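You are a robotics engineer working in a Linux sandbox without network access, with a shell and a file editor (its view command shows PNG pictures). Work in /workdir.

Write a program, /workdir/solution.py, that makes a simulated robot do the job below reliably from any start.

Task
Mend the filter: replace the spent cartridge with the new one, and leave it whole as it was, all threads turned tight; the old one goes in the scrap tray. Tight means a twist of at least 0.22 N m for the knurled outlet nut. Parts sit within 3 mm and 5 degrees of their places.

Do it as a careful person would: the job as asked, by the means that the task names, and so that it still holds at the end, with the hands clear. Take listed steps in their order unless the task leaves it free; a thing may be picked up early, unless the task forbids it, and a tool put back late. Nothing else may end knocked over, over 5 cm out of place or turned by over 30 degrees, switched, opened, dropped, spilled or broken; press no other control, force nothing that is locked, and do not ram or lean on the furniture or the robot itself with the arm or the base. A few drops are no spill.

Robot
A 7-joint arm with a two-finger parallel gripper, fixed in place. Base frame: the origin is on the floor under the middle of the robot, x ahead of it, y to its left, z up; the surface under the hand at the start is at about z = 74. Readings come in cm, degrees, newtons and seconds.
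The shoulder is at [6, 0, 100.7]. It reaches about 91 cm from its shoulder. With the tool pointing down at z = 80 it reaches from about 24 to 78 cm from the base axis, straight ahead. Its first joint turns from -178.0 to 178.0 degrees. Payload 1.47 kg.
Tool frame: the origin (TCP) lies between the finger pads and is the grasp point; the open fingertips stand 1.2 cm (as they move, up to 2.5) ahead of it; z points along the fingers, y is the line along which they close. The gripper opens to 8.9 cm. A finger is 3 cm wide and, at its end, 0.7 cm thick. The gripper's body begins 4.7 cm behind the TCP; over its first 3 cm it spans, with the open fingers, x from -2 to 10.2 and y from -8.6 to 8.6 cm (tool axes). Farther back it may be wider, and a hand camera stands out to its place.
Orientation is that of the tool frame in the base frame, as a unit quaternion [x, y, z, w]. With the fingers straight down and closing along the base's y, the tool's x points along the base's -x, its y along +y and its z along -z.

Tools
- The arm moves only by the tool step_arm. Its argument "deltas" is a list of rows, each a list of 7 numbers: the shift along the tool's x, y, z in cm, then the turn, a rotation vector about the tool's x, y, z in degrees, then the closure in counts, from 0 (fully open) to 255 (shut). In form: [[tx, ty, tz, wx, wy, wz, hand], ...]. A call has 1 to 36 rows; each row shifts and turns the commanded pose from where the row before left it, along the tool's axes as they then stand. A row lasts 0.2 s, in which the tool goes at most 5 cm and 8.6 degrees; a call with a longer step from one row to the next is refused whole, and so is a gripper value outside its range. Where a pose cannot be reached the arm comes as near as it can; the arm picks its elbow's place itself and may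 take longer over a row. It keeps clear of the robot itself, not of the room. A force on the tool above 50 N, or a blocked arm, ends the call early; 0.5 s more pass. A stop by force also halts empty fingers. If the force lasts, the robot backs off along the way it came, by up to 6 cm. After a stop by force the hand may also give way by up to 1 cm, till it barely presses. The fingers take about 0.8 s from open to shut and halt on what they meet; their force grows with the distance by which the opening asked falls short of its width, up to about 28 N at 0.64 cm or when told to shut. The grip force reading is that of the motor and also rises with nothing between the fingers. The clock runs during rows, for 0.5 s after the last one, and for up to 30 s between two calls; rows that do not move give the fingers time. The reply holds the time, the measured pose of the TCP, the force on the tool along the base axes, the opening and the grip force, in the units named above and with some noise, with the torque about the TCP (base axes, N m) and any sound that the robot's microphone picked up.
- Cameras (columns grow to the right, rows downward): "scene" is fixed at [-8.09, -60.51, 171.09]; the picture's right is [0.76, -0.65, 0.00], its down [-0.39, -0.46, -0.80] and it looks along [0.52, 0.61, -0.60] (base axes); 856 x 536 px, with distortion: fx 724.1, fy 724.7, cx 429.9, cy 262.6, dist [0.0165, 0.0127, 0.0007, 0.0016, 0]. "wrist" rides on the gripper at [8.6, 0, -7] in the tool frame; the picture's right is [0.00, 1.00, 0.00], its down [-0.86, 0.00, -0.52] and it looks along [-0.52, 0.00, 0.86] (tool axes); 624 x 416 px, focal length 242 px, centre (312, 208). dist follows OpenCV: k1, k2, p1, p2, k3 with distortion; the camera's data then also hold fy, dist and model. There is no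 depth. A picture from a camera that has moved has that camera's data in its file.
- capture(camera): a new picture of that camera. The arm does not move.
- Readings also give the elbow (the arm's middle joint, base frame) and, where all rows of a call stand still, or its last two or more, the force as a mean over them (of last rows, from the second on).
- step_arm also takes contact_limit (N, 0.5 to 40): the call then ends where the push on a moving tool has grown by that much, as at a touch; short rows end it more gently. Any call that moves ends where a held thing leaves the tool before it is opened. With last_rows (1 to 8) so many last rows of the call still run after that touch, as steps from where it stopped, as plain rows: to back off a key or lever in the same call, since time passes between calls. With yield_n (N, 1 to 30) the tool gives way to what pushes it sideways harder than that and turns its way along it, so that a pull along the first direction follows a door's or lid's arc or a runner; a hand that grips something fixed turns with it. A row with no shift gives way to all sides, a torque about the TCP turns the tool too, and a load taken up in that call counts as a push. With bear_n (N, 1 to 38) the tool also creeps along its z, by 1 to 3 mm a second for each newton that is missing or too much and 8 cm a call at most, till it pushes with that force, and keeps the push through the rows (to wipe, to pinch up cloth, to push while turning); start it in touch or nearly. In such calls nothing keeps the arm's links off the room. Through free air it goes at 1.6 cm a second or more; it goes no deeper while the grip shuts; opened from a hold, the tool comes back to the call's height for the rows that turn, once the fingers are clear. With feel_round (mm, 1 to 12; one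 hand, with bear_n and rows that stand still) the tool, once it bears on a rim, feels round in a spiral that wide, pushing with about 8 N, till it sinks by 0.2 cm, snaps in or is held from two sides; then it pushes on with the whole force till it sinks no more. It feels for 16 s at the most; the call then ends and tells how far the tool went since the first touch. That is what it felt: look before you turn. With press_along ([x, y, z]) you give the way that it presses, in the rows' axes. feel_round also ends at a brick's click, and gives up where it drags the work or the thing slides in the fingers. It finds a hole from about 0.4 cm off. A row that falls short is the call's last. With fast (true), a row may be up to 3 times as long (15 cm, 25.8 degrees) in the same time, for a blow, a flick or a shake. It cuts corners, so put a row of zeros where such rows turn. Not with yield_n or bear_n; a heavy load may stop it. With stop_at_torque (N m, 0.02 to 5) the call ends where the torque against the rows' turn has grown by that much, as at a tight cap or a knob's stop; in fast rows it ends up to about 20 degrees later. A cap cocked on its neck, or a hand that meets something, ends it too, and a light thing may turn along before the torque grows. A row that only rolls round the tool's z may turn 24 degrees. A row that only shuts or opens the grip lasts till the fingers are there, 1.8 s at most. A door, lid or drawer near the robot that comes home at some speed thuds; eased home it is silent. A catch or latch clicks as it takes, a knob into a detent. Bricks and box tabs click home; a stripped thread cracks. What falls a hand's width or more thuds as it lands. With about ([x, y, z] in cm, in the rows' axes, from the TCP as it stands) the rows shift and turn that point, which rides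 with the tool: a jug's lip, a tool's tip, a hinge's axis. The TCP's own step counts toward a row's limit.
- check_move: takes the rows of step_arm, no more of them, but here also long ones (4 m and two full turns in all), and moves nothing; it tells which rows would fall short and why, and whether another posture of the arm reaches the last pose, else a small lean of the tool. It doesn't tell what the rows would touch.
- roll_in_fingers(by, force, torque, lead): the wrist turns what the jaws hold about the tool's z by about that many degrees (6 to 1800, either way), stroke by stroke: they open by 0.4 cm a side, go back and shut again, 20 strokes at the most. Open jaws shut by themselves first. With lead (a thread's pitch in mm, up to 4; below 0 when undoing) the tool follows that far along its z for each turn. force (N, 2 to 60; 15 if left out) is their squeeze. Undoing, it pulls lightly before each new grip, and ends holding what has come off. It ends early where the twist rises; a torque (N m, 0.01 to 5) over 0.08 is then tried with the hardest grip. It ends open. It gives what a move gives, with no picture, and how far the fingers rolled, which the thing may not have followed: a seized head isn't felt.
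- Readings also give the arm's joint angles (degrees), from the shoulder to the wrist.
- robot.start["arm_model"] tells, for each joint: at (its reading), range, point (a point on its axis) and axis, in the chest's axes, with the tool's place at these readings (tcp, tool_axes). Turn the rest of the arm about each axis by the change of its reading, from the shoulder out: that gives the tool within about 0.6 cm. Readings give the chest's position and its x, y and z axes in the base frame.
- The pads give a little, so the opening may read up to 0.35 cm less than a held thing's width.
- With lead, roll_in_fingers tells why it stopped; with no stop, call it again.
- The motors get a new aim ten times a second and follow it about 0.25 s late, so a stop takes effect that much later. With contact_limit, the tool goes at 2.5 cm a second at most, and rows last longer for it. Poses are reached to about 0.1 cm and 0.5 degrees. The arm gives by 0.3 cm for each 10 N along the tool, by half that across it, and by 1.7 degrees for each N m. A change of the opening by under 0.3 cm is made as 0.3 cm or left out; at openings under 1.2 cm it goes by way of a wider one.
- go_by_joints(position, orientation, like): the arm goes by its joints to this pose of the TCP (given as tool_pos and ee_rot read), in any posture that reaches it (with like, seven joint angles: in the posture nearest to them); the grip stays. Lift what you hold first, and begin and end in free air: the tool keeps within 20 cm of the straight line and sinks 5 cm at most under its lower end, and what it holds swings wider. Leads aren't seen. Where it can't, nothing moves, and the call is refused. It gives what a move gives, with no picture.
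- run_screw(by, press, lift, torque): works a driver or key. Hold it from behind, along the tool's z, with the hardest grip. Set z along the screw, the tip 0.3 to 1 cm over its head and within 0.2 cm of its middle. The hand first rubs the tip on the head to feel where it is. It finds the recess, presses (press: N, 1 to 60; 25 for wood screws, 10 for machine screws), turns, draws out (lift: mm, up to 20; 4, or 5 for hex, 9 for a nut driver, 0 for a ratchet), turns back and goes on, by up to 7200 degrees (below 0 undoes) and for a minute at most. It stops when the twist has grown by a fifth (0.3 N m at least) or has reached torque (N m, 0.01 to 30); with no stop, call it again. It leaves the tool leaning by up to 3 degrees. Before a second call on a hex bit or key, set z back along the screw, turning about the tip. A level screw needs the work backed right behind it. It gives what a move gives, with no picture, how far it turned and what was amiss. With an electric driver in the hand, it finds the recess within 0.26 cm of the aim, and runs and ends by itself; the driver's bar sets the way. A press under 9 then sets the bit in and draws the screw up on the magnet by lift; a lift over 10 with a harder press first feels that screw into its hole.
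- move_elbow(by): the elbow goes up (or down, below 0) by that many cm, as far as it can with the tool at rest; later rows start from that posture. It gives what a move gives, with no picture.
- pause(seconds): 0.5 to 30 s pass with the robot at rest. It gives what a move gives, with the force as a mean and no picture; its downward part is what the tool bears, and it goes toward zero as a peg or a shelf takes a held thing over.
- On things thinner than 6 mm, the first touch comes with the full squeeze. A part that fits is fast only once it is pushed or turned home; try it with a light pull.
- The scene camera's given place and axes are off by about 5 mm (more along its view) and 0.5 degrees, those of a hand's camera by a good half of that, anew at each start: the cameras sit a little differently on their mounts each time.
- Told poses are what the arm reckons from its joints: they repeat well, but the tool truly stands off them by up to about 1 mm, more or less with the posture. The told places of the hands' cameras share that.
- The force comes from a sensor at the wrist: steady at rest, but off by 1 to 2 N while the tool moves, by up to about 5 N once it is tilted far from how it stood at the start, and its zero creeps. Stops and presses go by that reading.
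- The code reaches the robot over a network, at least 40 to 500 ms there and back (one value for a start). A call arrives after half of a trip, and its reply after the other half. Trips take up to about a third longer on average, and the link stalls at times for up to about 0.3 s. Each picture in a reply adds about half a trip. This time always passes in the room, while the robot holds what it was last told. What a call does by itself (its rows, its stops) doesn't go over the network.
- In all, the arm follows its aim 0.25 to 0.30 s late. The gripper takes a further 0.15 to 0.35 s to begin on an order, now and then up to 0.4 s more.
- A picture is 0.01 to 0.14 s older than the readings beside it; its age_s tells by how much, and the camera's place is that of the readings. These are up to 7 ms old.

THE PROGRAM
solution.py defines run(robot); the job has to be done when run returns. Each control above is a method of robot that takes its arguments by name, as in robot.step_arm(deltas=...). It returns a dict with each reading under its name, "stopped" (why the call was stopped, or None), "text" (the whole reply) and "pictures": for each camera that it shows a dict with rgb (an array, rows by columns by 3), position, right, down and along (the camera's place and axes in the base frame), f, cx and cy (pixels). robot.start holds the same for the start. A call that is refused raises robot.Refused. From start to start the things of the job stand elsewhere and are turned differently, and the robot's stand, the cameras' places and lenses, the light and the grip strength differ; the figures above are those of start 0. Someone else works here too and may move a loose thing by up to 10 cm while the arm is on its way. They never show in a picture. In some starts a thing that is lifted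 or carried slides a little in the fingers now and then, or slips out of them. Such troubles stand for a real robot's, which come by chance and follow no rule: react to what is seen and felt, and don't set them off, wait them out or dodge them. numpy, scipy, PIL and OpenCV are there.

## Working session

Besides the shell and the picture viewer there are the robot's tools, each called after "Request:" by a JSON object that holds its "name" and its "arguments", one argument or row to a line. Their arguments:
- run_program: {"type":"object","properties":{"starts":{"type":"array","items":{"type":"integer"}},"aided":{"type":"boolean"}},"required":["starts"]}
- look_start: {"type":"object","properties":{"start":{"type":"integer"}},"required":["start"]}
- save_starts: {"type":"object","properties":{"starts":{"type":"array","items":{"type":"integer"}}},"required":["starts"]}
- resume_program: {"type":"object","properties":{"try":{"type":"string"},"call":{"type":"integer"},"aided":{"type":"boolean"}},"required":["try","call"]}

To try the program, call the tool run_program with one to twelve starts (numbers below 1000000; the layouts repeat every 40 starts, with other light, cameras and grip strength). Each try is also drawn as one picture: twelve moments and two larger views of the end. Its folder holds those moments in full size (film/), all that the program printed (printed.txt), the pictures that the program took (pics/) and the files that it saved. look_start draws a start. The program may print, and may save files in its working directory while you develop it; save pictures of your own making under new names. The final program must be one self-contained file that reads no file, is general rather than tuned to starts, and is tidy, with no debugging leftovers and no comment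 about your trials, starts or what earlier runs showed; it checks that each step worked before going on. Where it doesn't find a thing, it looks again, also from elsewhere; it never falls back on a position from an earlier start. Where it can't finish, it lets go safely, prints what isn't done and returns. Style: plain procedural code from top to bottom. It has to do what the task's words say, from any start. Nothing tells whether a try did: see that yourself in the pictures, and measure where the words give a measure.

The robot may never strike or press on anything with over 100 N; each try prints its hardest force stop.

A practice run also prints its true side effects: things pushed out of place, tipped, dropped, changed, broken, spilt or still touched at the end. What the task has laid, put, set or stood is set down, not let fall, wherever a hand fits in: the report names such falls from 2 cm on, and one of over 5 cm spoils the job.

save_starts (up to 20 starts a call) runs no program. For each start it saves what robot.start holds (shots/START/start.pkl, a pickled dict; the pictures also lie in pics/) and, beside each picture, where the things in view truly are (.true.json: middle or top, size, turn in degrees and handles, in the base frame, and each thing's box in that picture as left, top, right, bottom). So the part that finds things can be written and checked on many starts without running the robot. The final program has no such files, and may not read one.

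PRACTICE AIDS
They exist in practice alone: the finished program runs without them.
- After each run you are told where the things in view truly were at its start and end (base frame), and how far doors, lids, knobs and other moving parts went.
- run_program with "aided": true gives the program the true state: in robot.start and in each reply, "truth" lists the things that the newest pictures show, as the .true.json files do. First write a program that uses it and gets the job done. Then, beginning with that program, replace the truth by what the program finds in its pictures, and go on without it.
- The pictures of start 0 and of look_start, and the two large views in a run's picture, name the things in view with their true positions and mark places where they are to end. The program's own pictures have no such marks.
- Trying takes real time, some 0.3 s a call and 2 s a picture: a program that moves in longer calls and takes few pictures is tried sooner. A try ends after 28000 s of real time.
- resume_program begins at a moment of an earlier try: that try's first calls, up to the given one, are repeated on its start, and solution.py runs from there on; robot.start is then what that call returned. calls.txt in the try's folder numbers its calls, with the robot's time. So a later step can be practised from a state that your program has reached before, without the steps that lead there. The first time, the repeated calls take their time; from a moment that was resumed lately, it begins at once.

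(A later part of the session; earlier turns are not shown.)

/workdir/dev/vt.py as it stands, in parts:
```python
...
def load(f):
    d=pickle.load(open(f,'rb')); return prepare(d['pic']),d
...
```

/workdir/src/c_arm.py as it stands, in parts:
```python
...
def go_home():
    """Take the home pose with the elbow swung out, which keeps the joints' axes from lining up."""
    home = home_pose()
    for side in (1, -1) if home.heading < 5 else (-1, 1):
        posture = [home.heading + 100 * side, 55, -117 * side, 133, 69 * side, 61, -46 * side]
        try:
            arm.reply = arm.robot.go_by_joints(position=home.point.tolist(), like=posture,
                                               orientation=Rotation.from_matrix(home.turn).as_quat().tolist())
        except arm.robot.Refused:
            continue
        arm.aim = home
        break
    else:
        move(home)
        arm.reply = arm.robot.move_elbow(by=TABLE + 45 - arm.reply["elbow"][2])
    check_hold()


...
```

View /workdir/runs/021_start143/film.png

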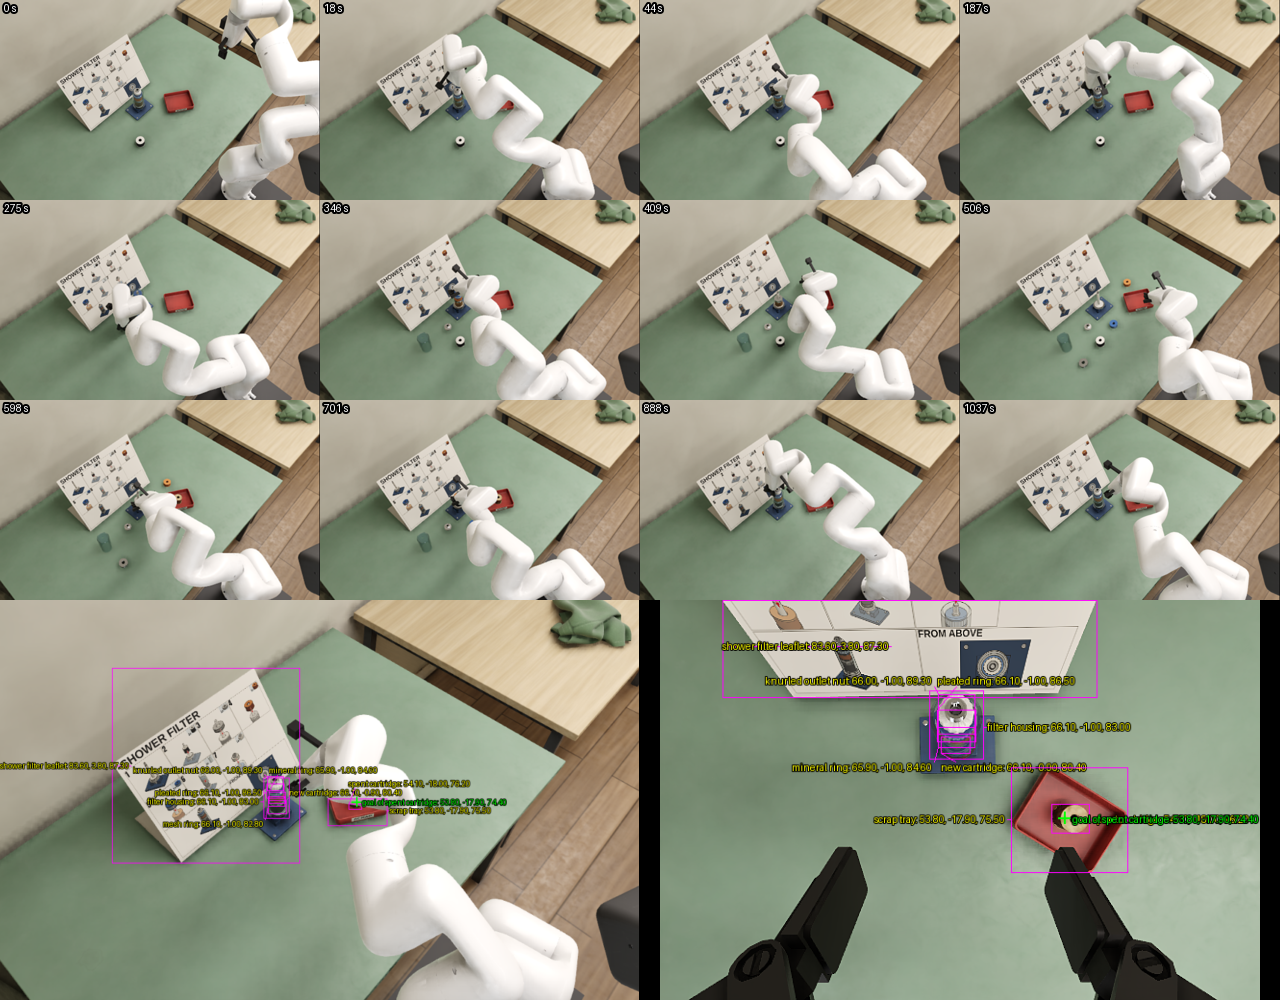

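Request:
{"name": "run_program", "arguments": {
  "starts": [149,151,153,155,156,157,158,159,160,161,162,163],
  "aided": false
}}

```text
start 149: the program ran to its end; ended at 1248 s after 450 calls; force stops 0; side effects: none; picture: runs/022_start149/film.png
truly, at the start (base frame, cm): new cartridge middle [51.0, 33.9, 75.8], turned -148.0 degrees; mesh ring middle [66.0, 19.0, 82.8], turned -90.0 degrees; mineral ring middle [66.0, 19.0, 84.6], turned -90.0 degrees; pleated ring middle [66.0, 19.0, 86.5], turned -90.0 degrees; filter housing middle [66.0, 19.0, 83.0], turned -90.0 degrees; knurled outlet nut middle [66.0, 19.0, 89.3], turned -90.0 degrees; spent cartridge middle [66.0, 19.0, 80.4], turned -90.0 degrees; scrap tray top [59.1, -7.3, 74.4], turned -99.0 degrees
truly, at the end (base frame, cm): new cartridge middle [66.1, 19.0, 80.4], turned -169.0 degrees; mesh ring middle [65.9, 19.1, 82.8], turned -89.0 degrees; mineral ring middle [66.1, 19.0, 84.6], turned -89.0 degrees; pleated ring middle [66.1, 19.1, 86.5], turned -89.0 degrees; filter housing middle [66.0, 19.0, 83.0], turned -90.0 degrees; knurled outlet nut middle [66.0, 19.0, 89.2], turned -109.0 degrees; spent cartridge middle [59.3, -7.4, 76.2], turned -114.0 degrees; scrap tray top [59.1, -7.3, 74.4], turned -99.0 degrees; scrap tray middle [59.1, -7.3, 75.5], turned -99.0 degrees; shower filter leaflet middle [86.7, 27.6, 87.3], turned -92.0 degrees
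the outlet nut is not where it was; looking again
the outlet nut slipped out; looking again
the nut bears a twist of 0.36 N m
the filter is mended

start 151: the program ran to its end; ended at 1085 s after 372 calls; force stops 0; side effects: none; picture: runs/022_start151/film.png
truly, at the start (base frame, cm): new cartridge middle [71.6, 27.8, 75.8], turned 6.0 degrees; mesh ring middle [66.0, 9.0, 82.8], turned -90.0 degrees; mineral ring middle [66.0, 9.0, 84.6], turned -90.0 degrees; pleated ring middle [66.0, 9.0, 86.5], turned -90.0 degrees; filter housing middle [66.0, 9.0, 83.0], turned -90.0 degrees; knurled outlet nut middle [66.0, 9.0, 89.3], turned -90.0 degrees; spent cartridge middle [66.0, 9.0, 80.4], turned -90.0 degrees; scrap tray top [66.9, -16.8, 74.4], turned -68.0 degrees
truly, at the end (base frame, cm): new cartridge middle [66.1, 9.1, 80.4], turned -8.0 degrees; mesh ring middle [66.1, 9.0, 82.8], turned -91.0 degrees; mineral ring middle [66.0, 9.1, 84.6], turned -91.0 degrees; pleated ring middle [66.1, 9.0, 86.5], turned -91.0 degrees; filter housing middle [66.0, 9.0, 83.0], turned -91.0 degrees; knurled outlet nut middle [66.0, 9.0, 89.2], turned -119.0 degrees; spent cartridge middle [67.3, -16.7, 76.2], turned -114.0 degrees; scrap tray top [66.9, -16.8, 74.4], turned -68.0 degrees; scrap tray middle [66.9, -16.8, 75.5], turned -68.0 degrees; shower filter leaflet middle [91.4, 3.7, 87.3], turned -80.0 degrees
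the nut bears a twist of 0.38 N m
the filter is mended

start 153: the program ran to its end; ended at 1313 s after 489 calls; force stops 0; side effects: none; picture: runs/022_start153/film.png
truly, at the start (base frame, cm): new cartridge middle [71.1, 31.6, 75.8], turned 67.0 degrees; mesh ring middle [71.0, 9.0, 82.8], turned -90.0 degrees; mineral ring middle [71.0, 9.0, 84.6], turned -90.0 degrees; pleated ring middle [71.0, 9.0, 86.5], turned -90.0 degrees; filter housing middle [71.0, 9.0, 83.0], turned -90.0 degrees; knurled outlet nut middle [71.0, 9.0, 89.3], turned -90.0 degrees; spent cartridge middle [71.0, 9.0, 80.4], turned -90.0 degrees; scrap tray top [66.4, -9.4, 74.4], turned -123.0 degrees
truly, at the end (base frame, cm): new cartridge middle [71.0, 9.1, 80.4], turned 50.0 degrees; mesh ring middle [71.1, 9.1, 82.8], turned -94.0 degrees; mineral ring middle [71.1, 9.0, 84.6], turned -90.0 degrees; pleated ring middle [71.0, 9.0, 86.5], turned -91.0 degrees; filter housing middle [71.0, 9.0, 83.0], turned -90.0 degrees; knurled outlet nut middle [71.0, 9.0, 89.2], turned -117.0 degrees; spent cartridge middle [66.6, -9.2, 76.2], turned -107.0 degrees; scrap tray top [66.4, -9.4, 74.4], turned -123.0 degrees; scrap tray middle [66.4, -9.4, 75.5], turned -123.0 degrees
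the outlet nut slipped out; looking again
the nut bears a twist of 0.39 N m
the filter is mended

start 155: the program ran to its end; ended at 983 s after 353 calls; force stops 0; side effects: none; picture: runs/022_start155/film.png
truly, at the start (base frame, cm): new cartridge middle [77.4, 14.3, 75.8], turned -40.0 degrees; mesh ring middle [66.0, -1.0, 82.8], turned -90.0 degrees; mineral ring middle [66.0, -1.0, 84.6], turned -90.0 degrees; pleated ring middle [66.0, -1.0, 86.5], turned -90.0 degrees; filter housing middle [66.0, -1.0, 83.0], turned -90.0 degrees; knurled outlet nut middle [66.0, -1.0, 89.3], turned -90.0 degrees; spent cartridge middle [66.0, -1.0, 80.4], turned -90.0 degrees; scrap tray top [66.7, -32.3, 74.4], turned -94.0 degrees
truly, at the end (base frame, cm): new cartridge middle [66.1, -0.9, 80.4], turned -51.0 degrees; mesh ring middle [66.1, -1.0, 82.8], turned -89.0 degrees; mineral ring middle [66.1, -1.0, 84.6], turned -89.0 degrees; pleated ring middle [66.0, -1.0, 86.5], turned -90.0 degrees; filter housing middle [66.1, -1.0, 83.0], turned -90.0 degrees; knurled outlet nut middle [66.0, -1.0, 89.2], turned 81.0 degrees; spent cartridge middle [66.8, -32.5, 76.2], turned -116.0 degrees; scrap tray top [66.7, -32.3, 74.4], turned -94.0 degrees; scrap tray middle [66.7, -32.3, 75.5], turned -94.0 degrees
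the nut bears a twist of 0.45 N m
the filter is mended

start 156: the program ran to its end; ended at 1131 s after 352 calls; force stops 0; side effects: none; picture: runs/022_start156/film.png
truly, at the start (base frame, cm): new cartridge middle [48.8, 19.6, 75.8], turned -53.0 degrees; mesh ring middle [66.0, 9.0, 82.8], turned -90.0 degrees; mineral ring middle [66.0, 9.0, 84.6], turned -90.0 degrees; pleated ring middle [66.0, 9.0, 86.5], turned -90.0 degrees; filter housing middle [66.0, 9.0, 83.0], turned -90.0 degrees; knurled outlet nut middle [66.0, 9.0, 89.3], turned -90.0 degrees; spent cartridge middle [66.0, 9.0, 80.4], turned -90.0 degrees; scrap tray top [77.2, -17.1, 74.4], turned -71.0 degrees
truly, at the end (base frame, cm): new cartridge middle [66.0, 9.0, 80.4], turned -69.0 degrees; mesh ring middle [66.0, 9.0, 82.8], turned -94.0 degrees; mineral ring middle [66.1, 9.0, 84.6], turned -93.0 degrees; pleated ring middle [66.0, 9.0, 86.5], turned -92.0 degrees; filter housing middle [66.1, 9.0, 83.0], turned -92.0 degrees; knurled outlet nut middle [66.0, 9.0, 89.3], turned -105.0 degrees; spent cartridge middle [77.3, -17.1, 76.2], turned -113.0 degrees; scrap tray top [77.2, -17.1, 74.4], turned -71.0 degrees; shower filter leaflet middle [90.3, 16.2, 87.3], turned -103.0 degrees; scrap tray middle [77.2, -17.1, 75.5], turned -71.0 degrees
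the nut bears a twist of 0.36 N m
the filter is mended

start 157: the program ran to its end; ended at 1073 s after 381 calls; force stops 0; side effects: none; picture: runs/022_start157/film.png
truly, at the start (base frame, cm): new cartridge middle [64.7, 30.9, 75.8], turned -26.0 degrees; mesh ring middle [66.0, 19.0, 82.8], turned -90.0 degrees; mineral ring middle [66.0, 19.0, 84.6], turned -90.0 degrees; pleated ring middle [66.0, 19.0, 86.5], turned -90.0 degrees; filter housing middle [66.0, 19.0, 83.0], turned -90.0 degrees; knurled outlet nut middle [66.0, 19.0, 89.3], turned -90.0 degrees; spent cartridge middle [66.0, 19.0, 80.4], turned -90.0 degrees; scrap tray top [66.8, 0.5, 74.4], turned -121.0 degrees; scrap tray middle [66.8, 0.5, 75.5], turned -121.0 degrees
truly, at the end (base frame, cm): new cartridge middle [66.0, 19.1, 80.4], turned -37.0 degrees; mesh ring middle [66.0, 19.1, 82.8], turned -90.0 degrees; mineral ring middle [66.0, 19.0, 84.6], turned -92.0 degrees; pleated ring middle [66.0, 19.0, 86.5], turned -89.0 degrees; filter housing middle [66.0, 19.1, 83.0], turned -86.0 degrees; knurled outlet nut middle [66.0, 19.0, 89.2], turned -107.0 degrees; spent cartridge middle [67.3, 0.6, 76.2], turned -106.0 degrees; scrap tray top [66.8, 0.5, 74.4], turned -121.0 degrees; scrap tray middle [66.8, 0.5, 75.5], turned -121.0 degrees; shower filter leaflet middle [89.1, 12.9, 87.3], turned -90.0 degrees
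the nut bears a twist of 0.42 N m
the filter is mended

start 158: the program ran to its end; ended at 1056 s after 363 calls; force stops 0; side effects: none; picture: runs/022_start158/film.png
truly, at the start (base frame, cm): new cartridge middle [79.5, 2.8, 75.8], turned -157.0 degrees; mesh ring middle [66.0, -21.0, 82.8], turned -90.0 degrees; mineral ring middle [66.0, -21.0, 84.6], turned -90.0 degrees; pleated ring middle [66.0, -21.0, 86.5], turned -90.0 degrees; filter housing middle [66.0, -21.0, 83.0], turned -90.0 degrees; knurled outlet nut middle [66.0, -21.0, 89.3], turned -90.0 degrees; spent cartridge middle [66.0, -21.0, 80.4], turned -90.0 degrees; scrap tray top [56.1, -46.6, 74.4], turned -115.0 degrees
truly, at the end (base frame, cm): new cartridge middle [66.1, -21.0, 80.4], turned -179.0 degrees; mesh ring middle [66.0, -21.1, 82.8], turned -94.0 degrees; mineral ring middle [66.0, -20.9, 84.6], turned -92.0 degrees; pleated ring middle [66.0, -21.0, 86.5], turned -92.0 degrees; filter housing middle [66.1, -21.0, 83.0], turned -99.0 degrees; knurled outlet nut middle [66.0, -21.0, 89.2], turned -99.0 degrees; spent cartridge middle [56.1, -46.5, 76.2], turned -117.0 degrees; scrap tray top [56.1, -46.6, 74.4], turned -115.0 degrees; scrap tray middle [56.1, -46.6, 75.5], turned -115.0 degrees
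the housing slipped out; looking again
the nut bears a twist of 0.35 N m
the filter is mended

start 159: the program ran to its end; ended at 1095 s after 379 calls; force stops 0; side effects: none; picture: runs/022_start159/film.png
truly, at the start (base frame, cm): new cartridge middle [72.2, 28.6, 75.8], turned 8.0 degrees; mesh ring middle [66.0, 9.0, 82.8], turned -90.0 degrees; mineral ring middle [66.0, 9.0, 84.6], turned -90.0 degrees; pleated ring middle [66.0, 9.0, 86.5], turned -90.0 degrees; filter housing middle [66.0, 9.0, 83.0], turned -90.0 degrees; knurled outlet nut middle [66.0, 9.0, 89.3], turned -90.0 degrees; spent cartridge middle [66.0, 9.0, 80.4], turned -90.0 degrees; scrap tray top [61.9, -15.4, 74.4], turned -94.0 degrees
truly, at the end (base frame, cm): new cartridge middle [66.1, 9.0, 80.4], turned -7.0 degrees; mesh ring middle [66.1, 9.0, 82.8], turned -93.0 degrees; mineral ring middle [66.1, 9.0, 84.6], turned -94.0 degrees; pleated ring middle [66.1, 9.0, 86.5], turned -92.0 degrees; filter housing middle [66.1, 9.0, 83.0], turned 165.0 degrees; knurled outlet nut middle [66.0, 9.0, 89.2], turned -124.0 degrees; spent cartridge middle [62.3, -15.7, 76.2], turned -115.0 degrees; scrap tray top [61.9, -15.4, 74.4], turned -94.0 degrees; scrap tray middle [61.9, -15.4, 75.5], turned -94.0 degrees; shower filter leaflet middle [89.8, 1.9, 87.3], turned -88.0 degrees
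the nut bears a twist of 0.33 N m
the filter is mended

start 160: the program ran to its end; ended at 1021 s after 366 calls; force stops 0; side effects: none; picture: runs/022_start160/film.png
truly, at the start (base frame, cm): new cartridge middle [59.2, 47.5, 75.8], turned 4.0 degrees; mesh ring middle [66.0, 19.0, 82.8], turned -90.0 degrees; mineral ring middle [66.0, 19.0, 84.6], turned -90.0 degrees; pleated ring middle [66.0, 19.0, 86.5], turned -90.0 degrees; filter housing middle [66.0, 19.0, 83.0], turned -90.0 degrees; knurled outlet nut middle [66.0, 19.0, 89.3], turned -90.0 degrees; spent cartridge middle [66.0, 19.0, 80.4], turned -90.0 degrees; scrap tray top [70.1, -9.9, 74.4], turned -115.0 degrees
truly, at the end (base frame, cm): new cartridge middle [66.1, 19.0, 80.4], turned -21.0 degrees; mesh ring middle [66.1, 19.1, 82.8], turned -89.0 degrees; mineral ring middle [66.0, 18.9, 84.6], turned -89.0 degrees; pleated ring middle [66.0, 19.1, 86.5], turned -88.0 degrees; filter housing middle [66.0, 19.1, 83.0], turned -90.0 degrees; knurled outlet nut middle [66.0, 19.0, 89.2], turned -106.0 degrees; spent cartridge middle [70.5, -9.8, 76.2], turned -114.0 degrees; scrap tray top [70.1, -9.9, 74.4], turned -115.0 degrees; scrap tray middle [70.1, -9.9, 75.5], turned -115.0 degrees; shower filter leaflet middle [89.8, 25.5, 87.3], turned -94.0 degrees
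the nut bears a twist of 0.51 N m
the filter is mended

start 161: the program ran to its end; ended at 1099 s after 374 calls; force stops 0; side effects: none; picture: runs/022_start161/film.png
truly, at the start (base frame, cm): new cartridge middle [63.5, 32.8, 75.8], turned 59.0 degrees; mesh ring middle [71.0, 19.0, 82.8], turned -90.0 degrees; mineral ring middle [71.0, 19.0, 84.6], turned -90.0 degrees; pleated ring middle [71.0, 19.0, 86.5], turned -90.0 degrees; filter housing middle [71.0, 19.0, 83.0], turned -90.0 degrees; knurled outlet nut middle [71.0, 19.0, 89.3], turned -90.0 degrees; spent cartridge middle [71.0, 19.0, 80.4], turned -90.0 degrees; scrap tray top [70.5, -3.3, 74.4], turned -121.0 degrees
truly, at the end (base frame, cm): new cartridge middle [71.0, 19.1, 80.4], turned 46.0 degrees; mesh ring middle [70.9, 19.1, 82.8], turned -89.0 degrees; mineral ring middle [71.1, 19.0, 84.6], turned -89.0 degrees; pleated ring middle [71.1, 19.0, 86.5], turned -90.0 degrees; filter housing middle [71.0, 19.0, 83.0], turned 178.0 degrees; knurled outlet nut middle [71.0, 19.0, 89.2], turned -115.0 degrees; spent cartridge middle [70.7, -3.2, 76.2], turned -108.0 degrees; scrap tray top [70.5, -3.3, 74.4], turned -121.0 degrees; scrap tray middle [70.5, -3.3, 75.5], turned -121.0 degrees; shower filter leaflet middle [92.9, 15.1, 87.3], turned -97.0 degrees
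the nut bears a twist of 0.32 N m
the filter is mended

start 162: the program ran to its end; ended at 1151 s after 425 calls; force stops 0; side effects: none; picture: runs/022_start162/film.png
truly, at the start (base frame, cm): new cartridge middle [57.7, 30.1, 75.8], turned 140.0 degrees; mesh ring middle [66.0, 9.0, 82.8], turned -90.0 degrees; mineral ring middle [66.0, 9.0, 84.6], turned -90.0 degrees; pleated ring middle [66.0, 9.0, 86.5], turned -90.0 degrees; filter housing middle [66.0, 9.0, 83.0], turned -90.0 degrees; knurled outlet nut middle [66.0, 9.0, 89.3], turned -90.0 degrees; spent cartridge middle [66.0, 9.0, 80.4], turned -90.0 degrees; scrap tray top [55.7, -16.3, 74.4], turned -85.0 degrees; scrap tray middle [55.7, -16.3, 75.5], turned -85.0 degrees
truly, at the end (base frame, cm): new cartridge middle [66.0, 9.1, 80.4], turned 115.0 degrees; mesh ring middle [66.1, 9.1, 82.8], turned -102.0 degrees; mineral ring middle [66.1, 9.0, 84.6], turned -92.0 degrees; pleated ring middle [66.1, 9.1, 86.5], turned -91.0 degrees; filter housing middle [66.0, 9.1, 83.0], turned 21.0 degrees; knurled outlet nut middle [66.0, 9.0, 89.2], turned -74.0 degrees; spent cartridge middle [56.0, -16.2, 76.2], turned -117.0 degrees; scrap tray top [55.7, -16.3, 74.4], turned -85.0 degrees; scrap tray middle [55.7, -16.3, 75.5], turned -85.0 degrees; shower filter leaflet middle [88.6, 15.8, 87.3], turned -85.0 degrees
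the mesh ring slipped out; looking again
the housing slipped out; looking again
the nut bears a twist of 0.36 N m
the filter is mended

start 163: the program ran to its end; ended at 1099 s after 379 calls; force stops 0; side effects: none; picture: runs/022_start163/film.png
truly, at the start (base frame, cm): new cartridge middle [52.9, 33.8, 75.8], turned -52.0 degrees; mesh ring middle [66.0, 14.0, 82.8], turned -90.0 degrees; mineral ring middle [66.0, 14.0, 84.6], turned -90.0 degrees; pleated ring middle [66.0, 14.0, 86.5], turned -90.0 degrees; filter housing middle [66.0, 14.0, 83.0], turned -90.0 degrees; knurled outlet nut middle [66.0, 14.0, 89.3], turned -90.0 degrees; spent cartridge middle [66.0, 14.0, 80.4], turned -90.0 degrees; scrap tray top [69.6, -10.5, 74.4], turned -54.0 degrees
truly, at the end (base frame, cm): new cartridge middle [66.0, 14.0, 80.4], turned -69.0 degrees; mesh ring middle [66.1, 14.0, 82.8], turned -92.0 degrees; mineral ring middle [66.1, 14.1, 84.6], turned -92.0 degrees; pleated ring middle [66.0, 14.1, 86.5], turned -91.0 degrees; filter housing middle [66.0, 14.0, 83.0], turned -89.0 degrees; knurled outlet nut middle [66.0, 14.0, 89.3], turned -80.0 degrees; spent cartridge middle [69.6, -10.5, 76.2], turned -113.0 degrees; scrap tray top [69.6, -10.5, 74.4], turned -54.0 degrees; scrap tray middle [69.6, -10.5, 75.5], turned -54.0 degrees
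the mineral ring slipped out; looking again
the spent cartridge slipped out; looking again
the nut bears a twist of 0.34 N m
the filter is mended
```

```bash
cd /workdir; grep -n -i "housing" solution.py
```

```text
42:HOUSING = describe("housing", 2.75, 10.2, 3.9, [(-0.06, 0.06, 0.07, -0.7, -0.08)], two_way=False,
50:PARTS = [NUT, HOUSING, PLEATED, MINERAL, MESH, SPENT, NEW]
284:    colours = np.ones(view.table.shape) if part is HOUSING else colour_map(view, part)
321:    see_through = 0 if part is HOUSING else view.table[inside].mean()
611:    return ROD_TIP + (9.4 if part is HOUSING else 5.0 if NUT.on_rod else 4.4)
705:    height = {"housing": 8.0 + 0.7 * (lean < 30), "new cartridge": 3.2, "spent cartridge": 3.2}.get(part.name, 0)
731:    along, most = {"housing": 2.9, "outlet nut": -0.45}.get(part.name, 0), 75 if part is HOUSING else 57
738:    if part is HOUSING:
788:    cost = apart(spots, bench.rod) + 3 * np.maximum(0, (12 if part is HOUSING or lying else 9) - space)
877:    doubt = {"outlet nut": 0.5, "housing": 0.6, "pleated ring": 0.9}.get(part.name, 1.5)  # of the height as seen
878:    play = 1.0 if part is HOUSING else 0.45
882:        if fit.score < (0.72 if part is HOUSING or lift > 2 else 0.55) or apart(fit.centre, bench.rod) > play:
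892:    """How clearly the housing's hole shows at that end of its axis."""
915:    if part is HOUSING:
957:    by_its_ends = abs(part.axis[2]) < 0.9 and part is not HOUSING
1016:    go(shifted(plan.grasp, (5 if part is HOUSING else 3.5) * UP))
1314:    steps += [(f"take off the {part.name}", put_aside, part) for part in (NUT, HOUSING, PLEATED, MINERAL, MESH)]
1316:    steps += [(f"fit the {part.name}", put_on_rod, part) for part in (NEW, MESH, MINERAL, PLEATED, HOUSING, NUT)]
```

View /workdir/runs/022_start159/film.png

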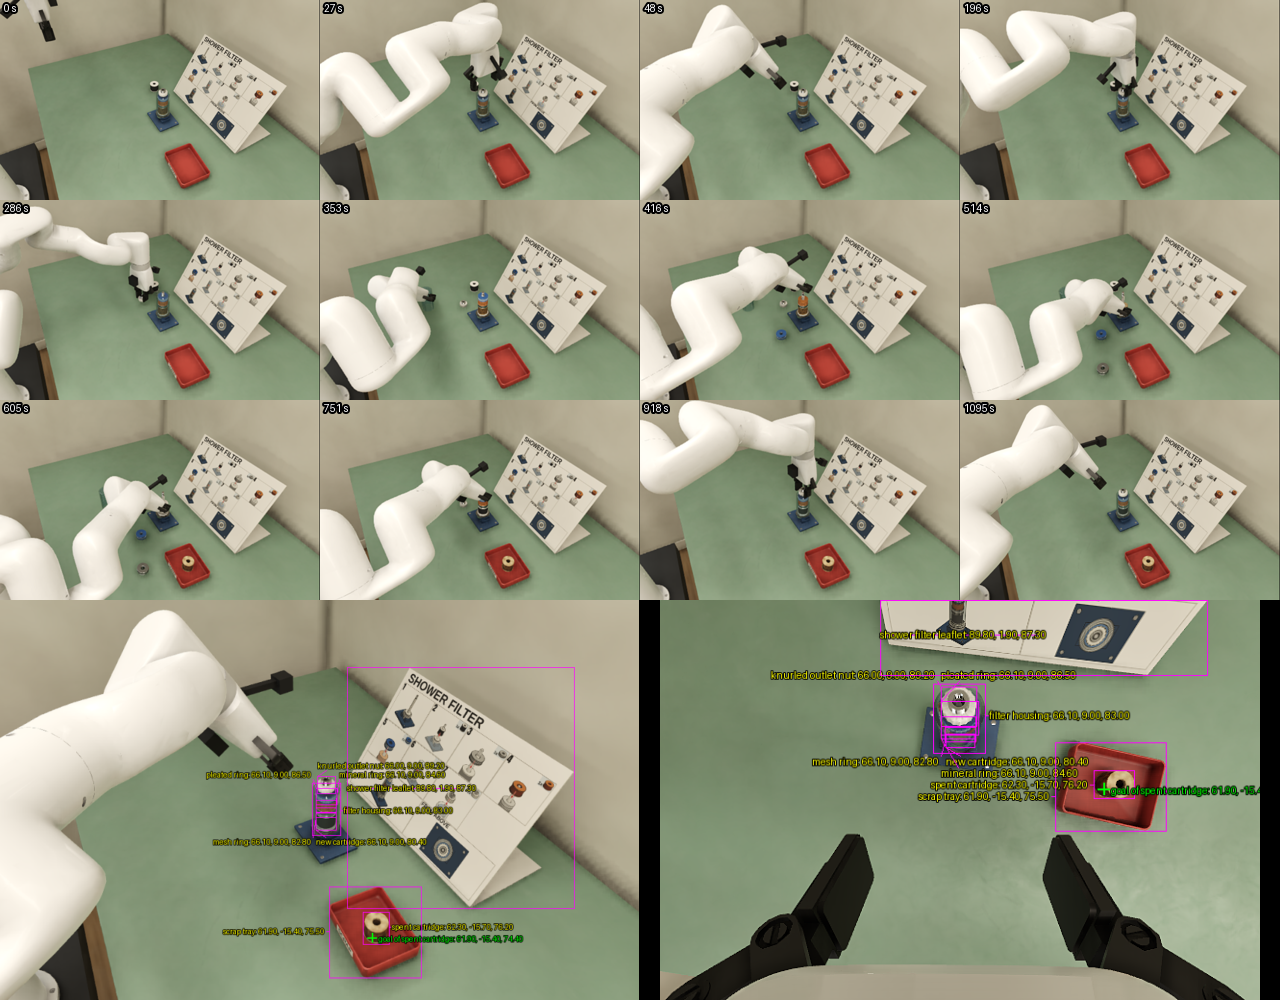

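```bash
cd /workdir && cat start0/pics/*.true.json 2>/dev/null | head -80; ls shots | head; ls shots/0/pics 2>/dev/null; cat shots/0/pics/000_scene.true.json 2>/dev/null | head -120; ls runs/022_start159/pics | wc -l
```

```text
0
1
10
11
12
13
14
15
16
17
000_scene.json
000_scene.png
000_scene.true.json
000_wrist.json
000_wrist.png
000_wrist.true.json
{"time_s": 0.0, "things": [{"name": "new cartridge", "centre": [59.2, 47.5, 75.8], "size": [4.1, 4.1, 3.6], "yaw": 4.0, "tilt": 0, "foot_top_z": [74.0, 77.6], "box": [336, 256, 356, 280]}, {"name": "mesh ring", "centre": [66.0, 19.0, 82.8], "size": [4.1, 4.1, 1.3], "yaw": -90.0, "tilt": 0, "foot_top_z": [82.2, 83.5], "box": [445, 290, 467, 301]}, {"name": "mineral ring", "centre": [66.0, 19.0, 84.6], "size": [4.1, 4.1, 2.2], "yaw": -90.0, "tilt": 0, "foot_top_z": [83.5, 85.7], "box": [445, 281, 467, 295]}, {"name": "pleated ring", "centre": [66.0, 19.0, 86.5], "size": [4.1, 4.1, 1.7], "yaw": -90.0, "tilt": 0, "foot_top_z": [85.7, 87.4], "box": [446, 270, 467, 286]}, {"name": "filter housing", "centre": [66.0, 19.0, 83.0], "size": [5.5, 5.5, 10.2], "yaw": -90.0, "tilt": 0, "foot_top_z": [77.9, 88.1], "box": [442, 265, 471, 320]}, {"name": "knurled outlet nut", "centre": [66.0, 19.0, 89.3], "size": [3.5, 3.5, 2.3], "yaw": -90.0, "tilt": 0, "foot_top_z": [88.1, 90.4], "box": [448, 258, 466, 276]}, {"name": "spent cartridge", "centre": [66.0, 19.0, 80.4], "size": [4.1, 4.1, 3.6], "yaw": -90.0, "tilt": 0, "foot_top_z": [78.6, 82.2], "box": [445, 295, 467, 315]}, {"name": "scrap tray", "top": [70.1, -9.9, 74.4], "size": [13.4, 10.4], "yaw": -115.0}]}126
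```

```bash
cd /workdir && ls runs/022_start159/pics | tr '\n' ' '; echo; ls runs/022_start159/film; python3 - <<'E'
import json,glob,cv2,numpy as np
def crop(p,pt,half_cm=8,size=420):
    j=json.load(open(p[:-4]+'.json')); im=cv2.imread(p)
    d=np.array(pt)-np.array(j['position']); z=d@np.array(j['along'])
    if z<=3: return None
    u=j['cx']+j['f']*(d@np.array(j['right']))/z; v=j['cy']+j['f']*(d@np.array(j['down']))/z
    h=j['f']*half_cm/z
    if not(0<u<im.shape[1] and 0<v<im.shape[0]): return None
    M=np.array([[size/2/h,0,size/2-u*size/2/h],[0,size/2/h,size/2-v*size/2/h]])
    o=cv2.warpAffine(im,M,(size,size),flags=cv2.INTER_CUBIC)
    cv2.putText(o,p.split('/')[1][4:]+' '+p.split('/')[-1],(4,16),0,.5,(0,255,255),1)
    return o
rows=[]
for run,pt in (('022_start159',(66,9,84)),('022_start161',(71,19,84)),('022_start162',(66,9,84))):
    ps=sorted(glob.glob(f'runs/{run}/pics/*_wrist.png'))
    cs=[c for c in (crop(p,pt) for p in ps) if c is not None]
    rows.append(np.hstack([cs[2],cs[3],cs[-2],cs[-1]]))
cv2.imwrite('dev/housing_check.png',np.vstack(rows))
E
```

```text
000_scene.json 000_scene.png 000_wrist.json 000_wrist.png 004_wrist.json 004_wrist.png 007_wrist.json 007_wrist.png 010_wrist.json 010_wrist.png 014_wrist.json 014_wrist.png 018_wrist.json 018_wrist.png 025_wrist.json 025_wrist.png 028_wrist.json 028_wrist.png 034_wrist.json 034_wrist.png 049_wrist.json 049_wrist.png 058_wrist.json 058_wrist.png 071_wrist.json 071_wrist.png 073_wrist.json 073_wrist.png 077_wrist.json 077_wrist.png 084_wrist.json 084_wrist.png 087_wrist.json 087_wrist.png 097_wrist.json 097_wrist.png 100_wrist.json 100_wrist.png 111_wrist.json 111_wrist.png 113_wrist.json 113_wrist.png 123_wrist.json 123_wrist.png 126_wrist.json 126_wrist.png 133_wrist.json 133_wrist.png 135_wrist.json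 135_wrist.png 145_wrist.json 145_wrist.png 148_wrist.json 148_wrist.png 156_wrist.json 156_wrist.png 159_wrist.json 159_wrist.png 169_wrist.json 169_wrist.png 171_wrist.json 171_wrist.png 174_wrist.json 174_wrist.png 185_wrist.json 185_wrist.png 187_wrist.json 187_wrist.png 189_wrist.json 189_wrist.png 198_wrist.json 198_wrist.png 203_wrist.json 203_wrist.png 206_wrist.json 206_wrist.png 212_wrist.json 212_wrist.png 218_wrist.json 218_wrist.png 232_wrist.json 232_wrist.png 235_wrist.json 235_wrist.png 240_wrist.json 240_wrist.png 247_wrist.json 247_wrist.png 258_wrist.json 258_wrist.png 261_wrist.json 261_wrist.png 267_wrist.json 267_wrist.png 273_wrist.json 273_wrist.png 284_wrist.json 284_wrist.png 287_wrist.json 287_wrist.png 292_wrist.json 292_wrist.png 298_wrist.json 298_wrist.png 313_wrist.json 313_wrist.png 316_wrist.json 316_wrist.png 321_wrist.json 321_wrist.png 327_wrist.json 327_wrist.png 344_wrist.json 344_wrist.png 347_wrist.json 347_wrist.png 353_wrist.json 353_wrist.png 359_wrist.json 359_wrist.png 373_wrist.json 373_wrist.png 411_wrist.json 411_wrist.png 414_wrist.json 414_wrist.png 
00_0s.png
01_27s.png
02_48s.png
03_196s.png
04_286s.png
05_353s.png
06_416s.png
07_514s.png
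08_605s.png
09_751s.png
10_918s.png
11_1095s.png
```

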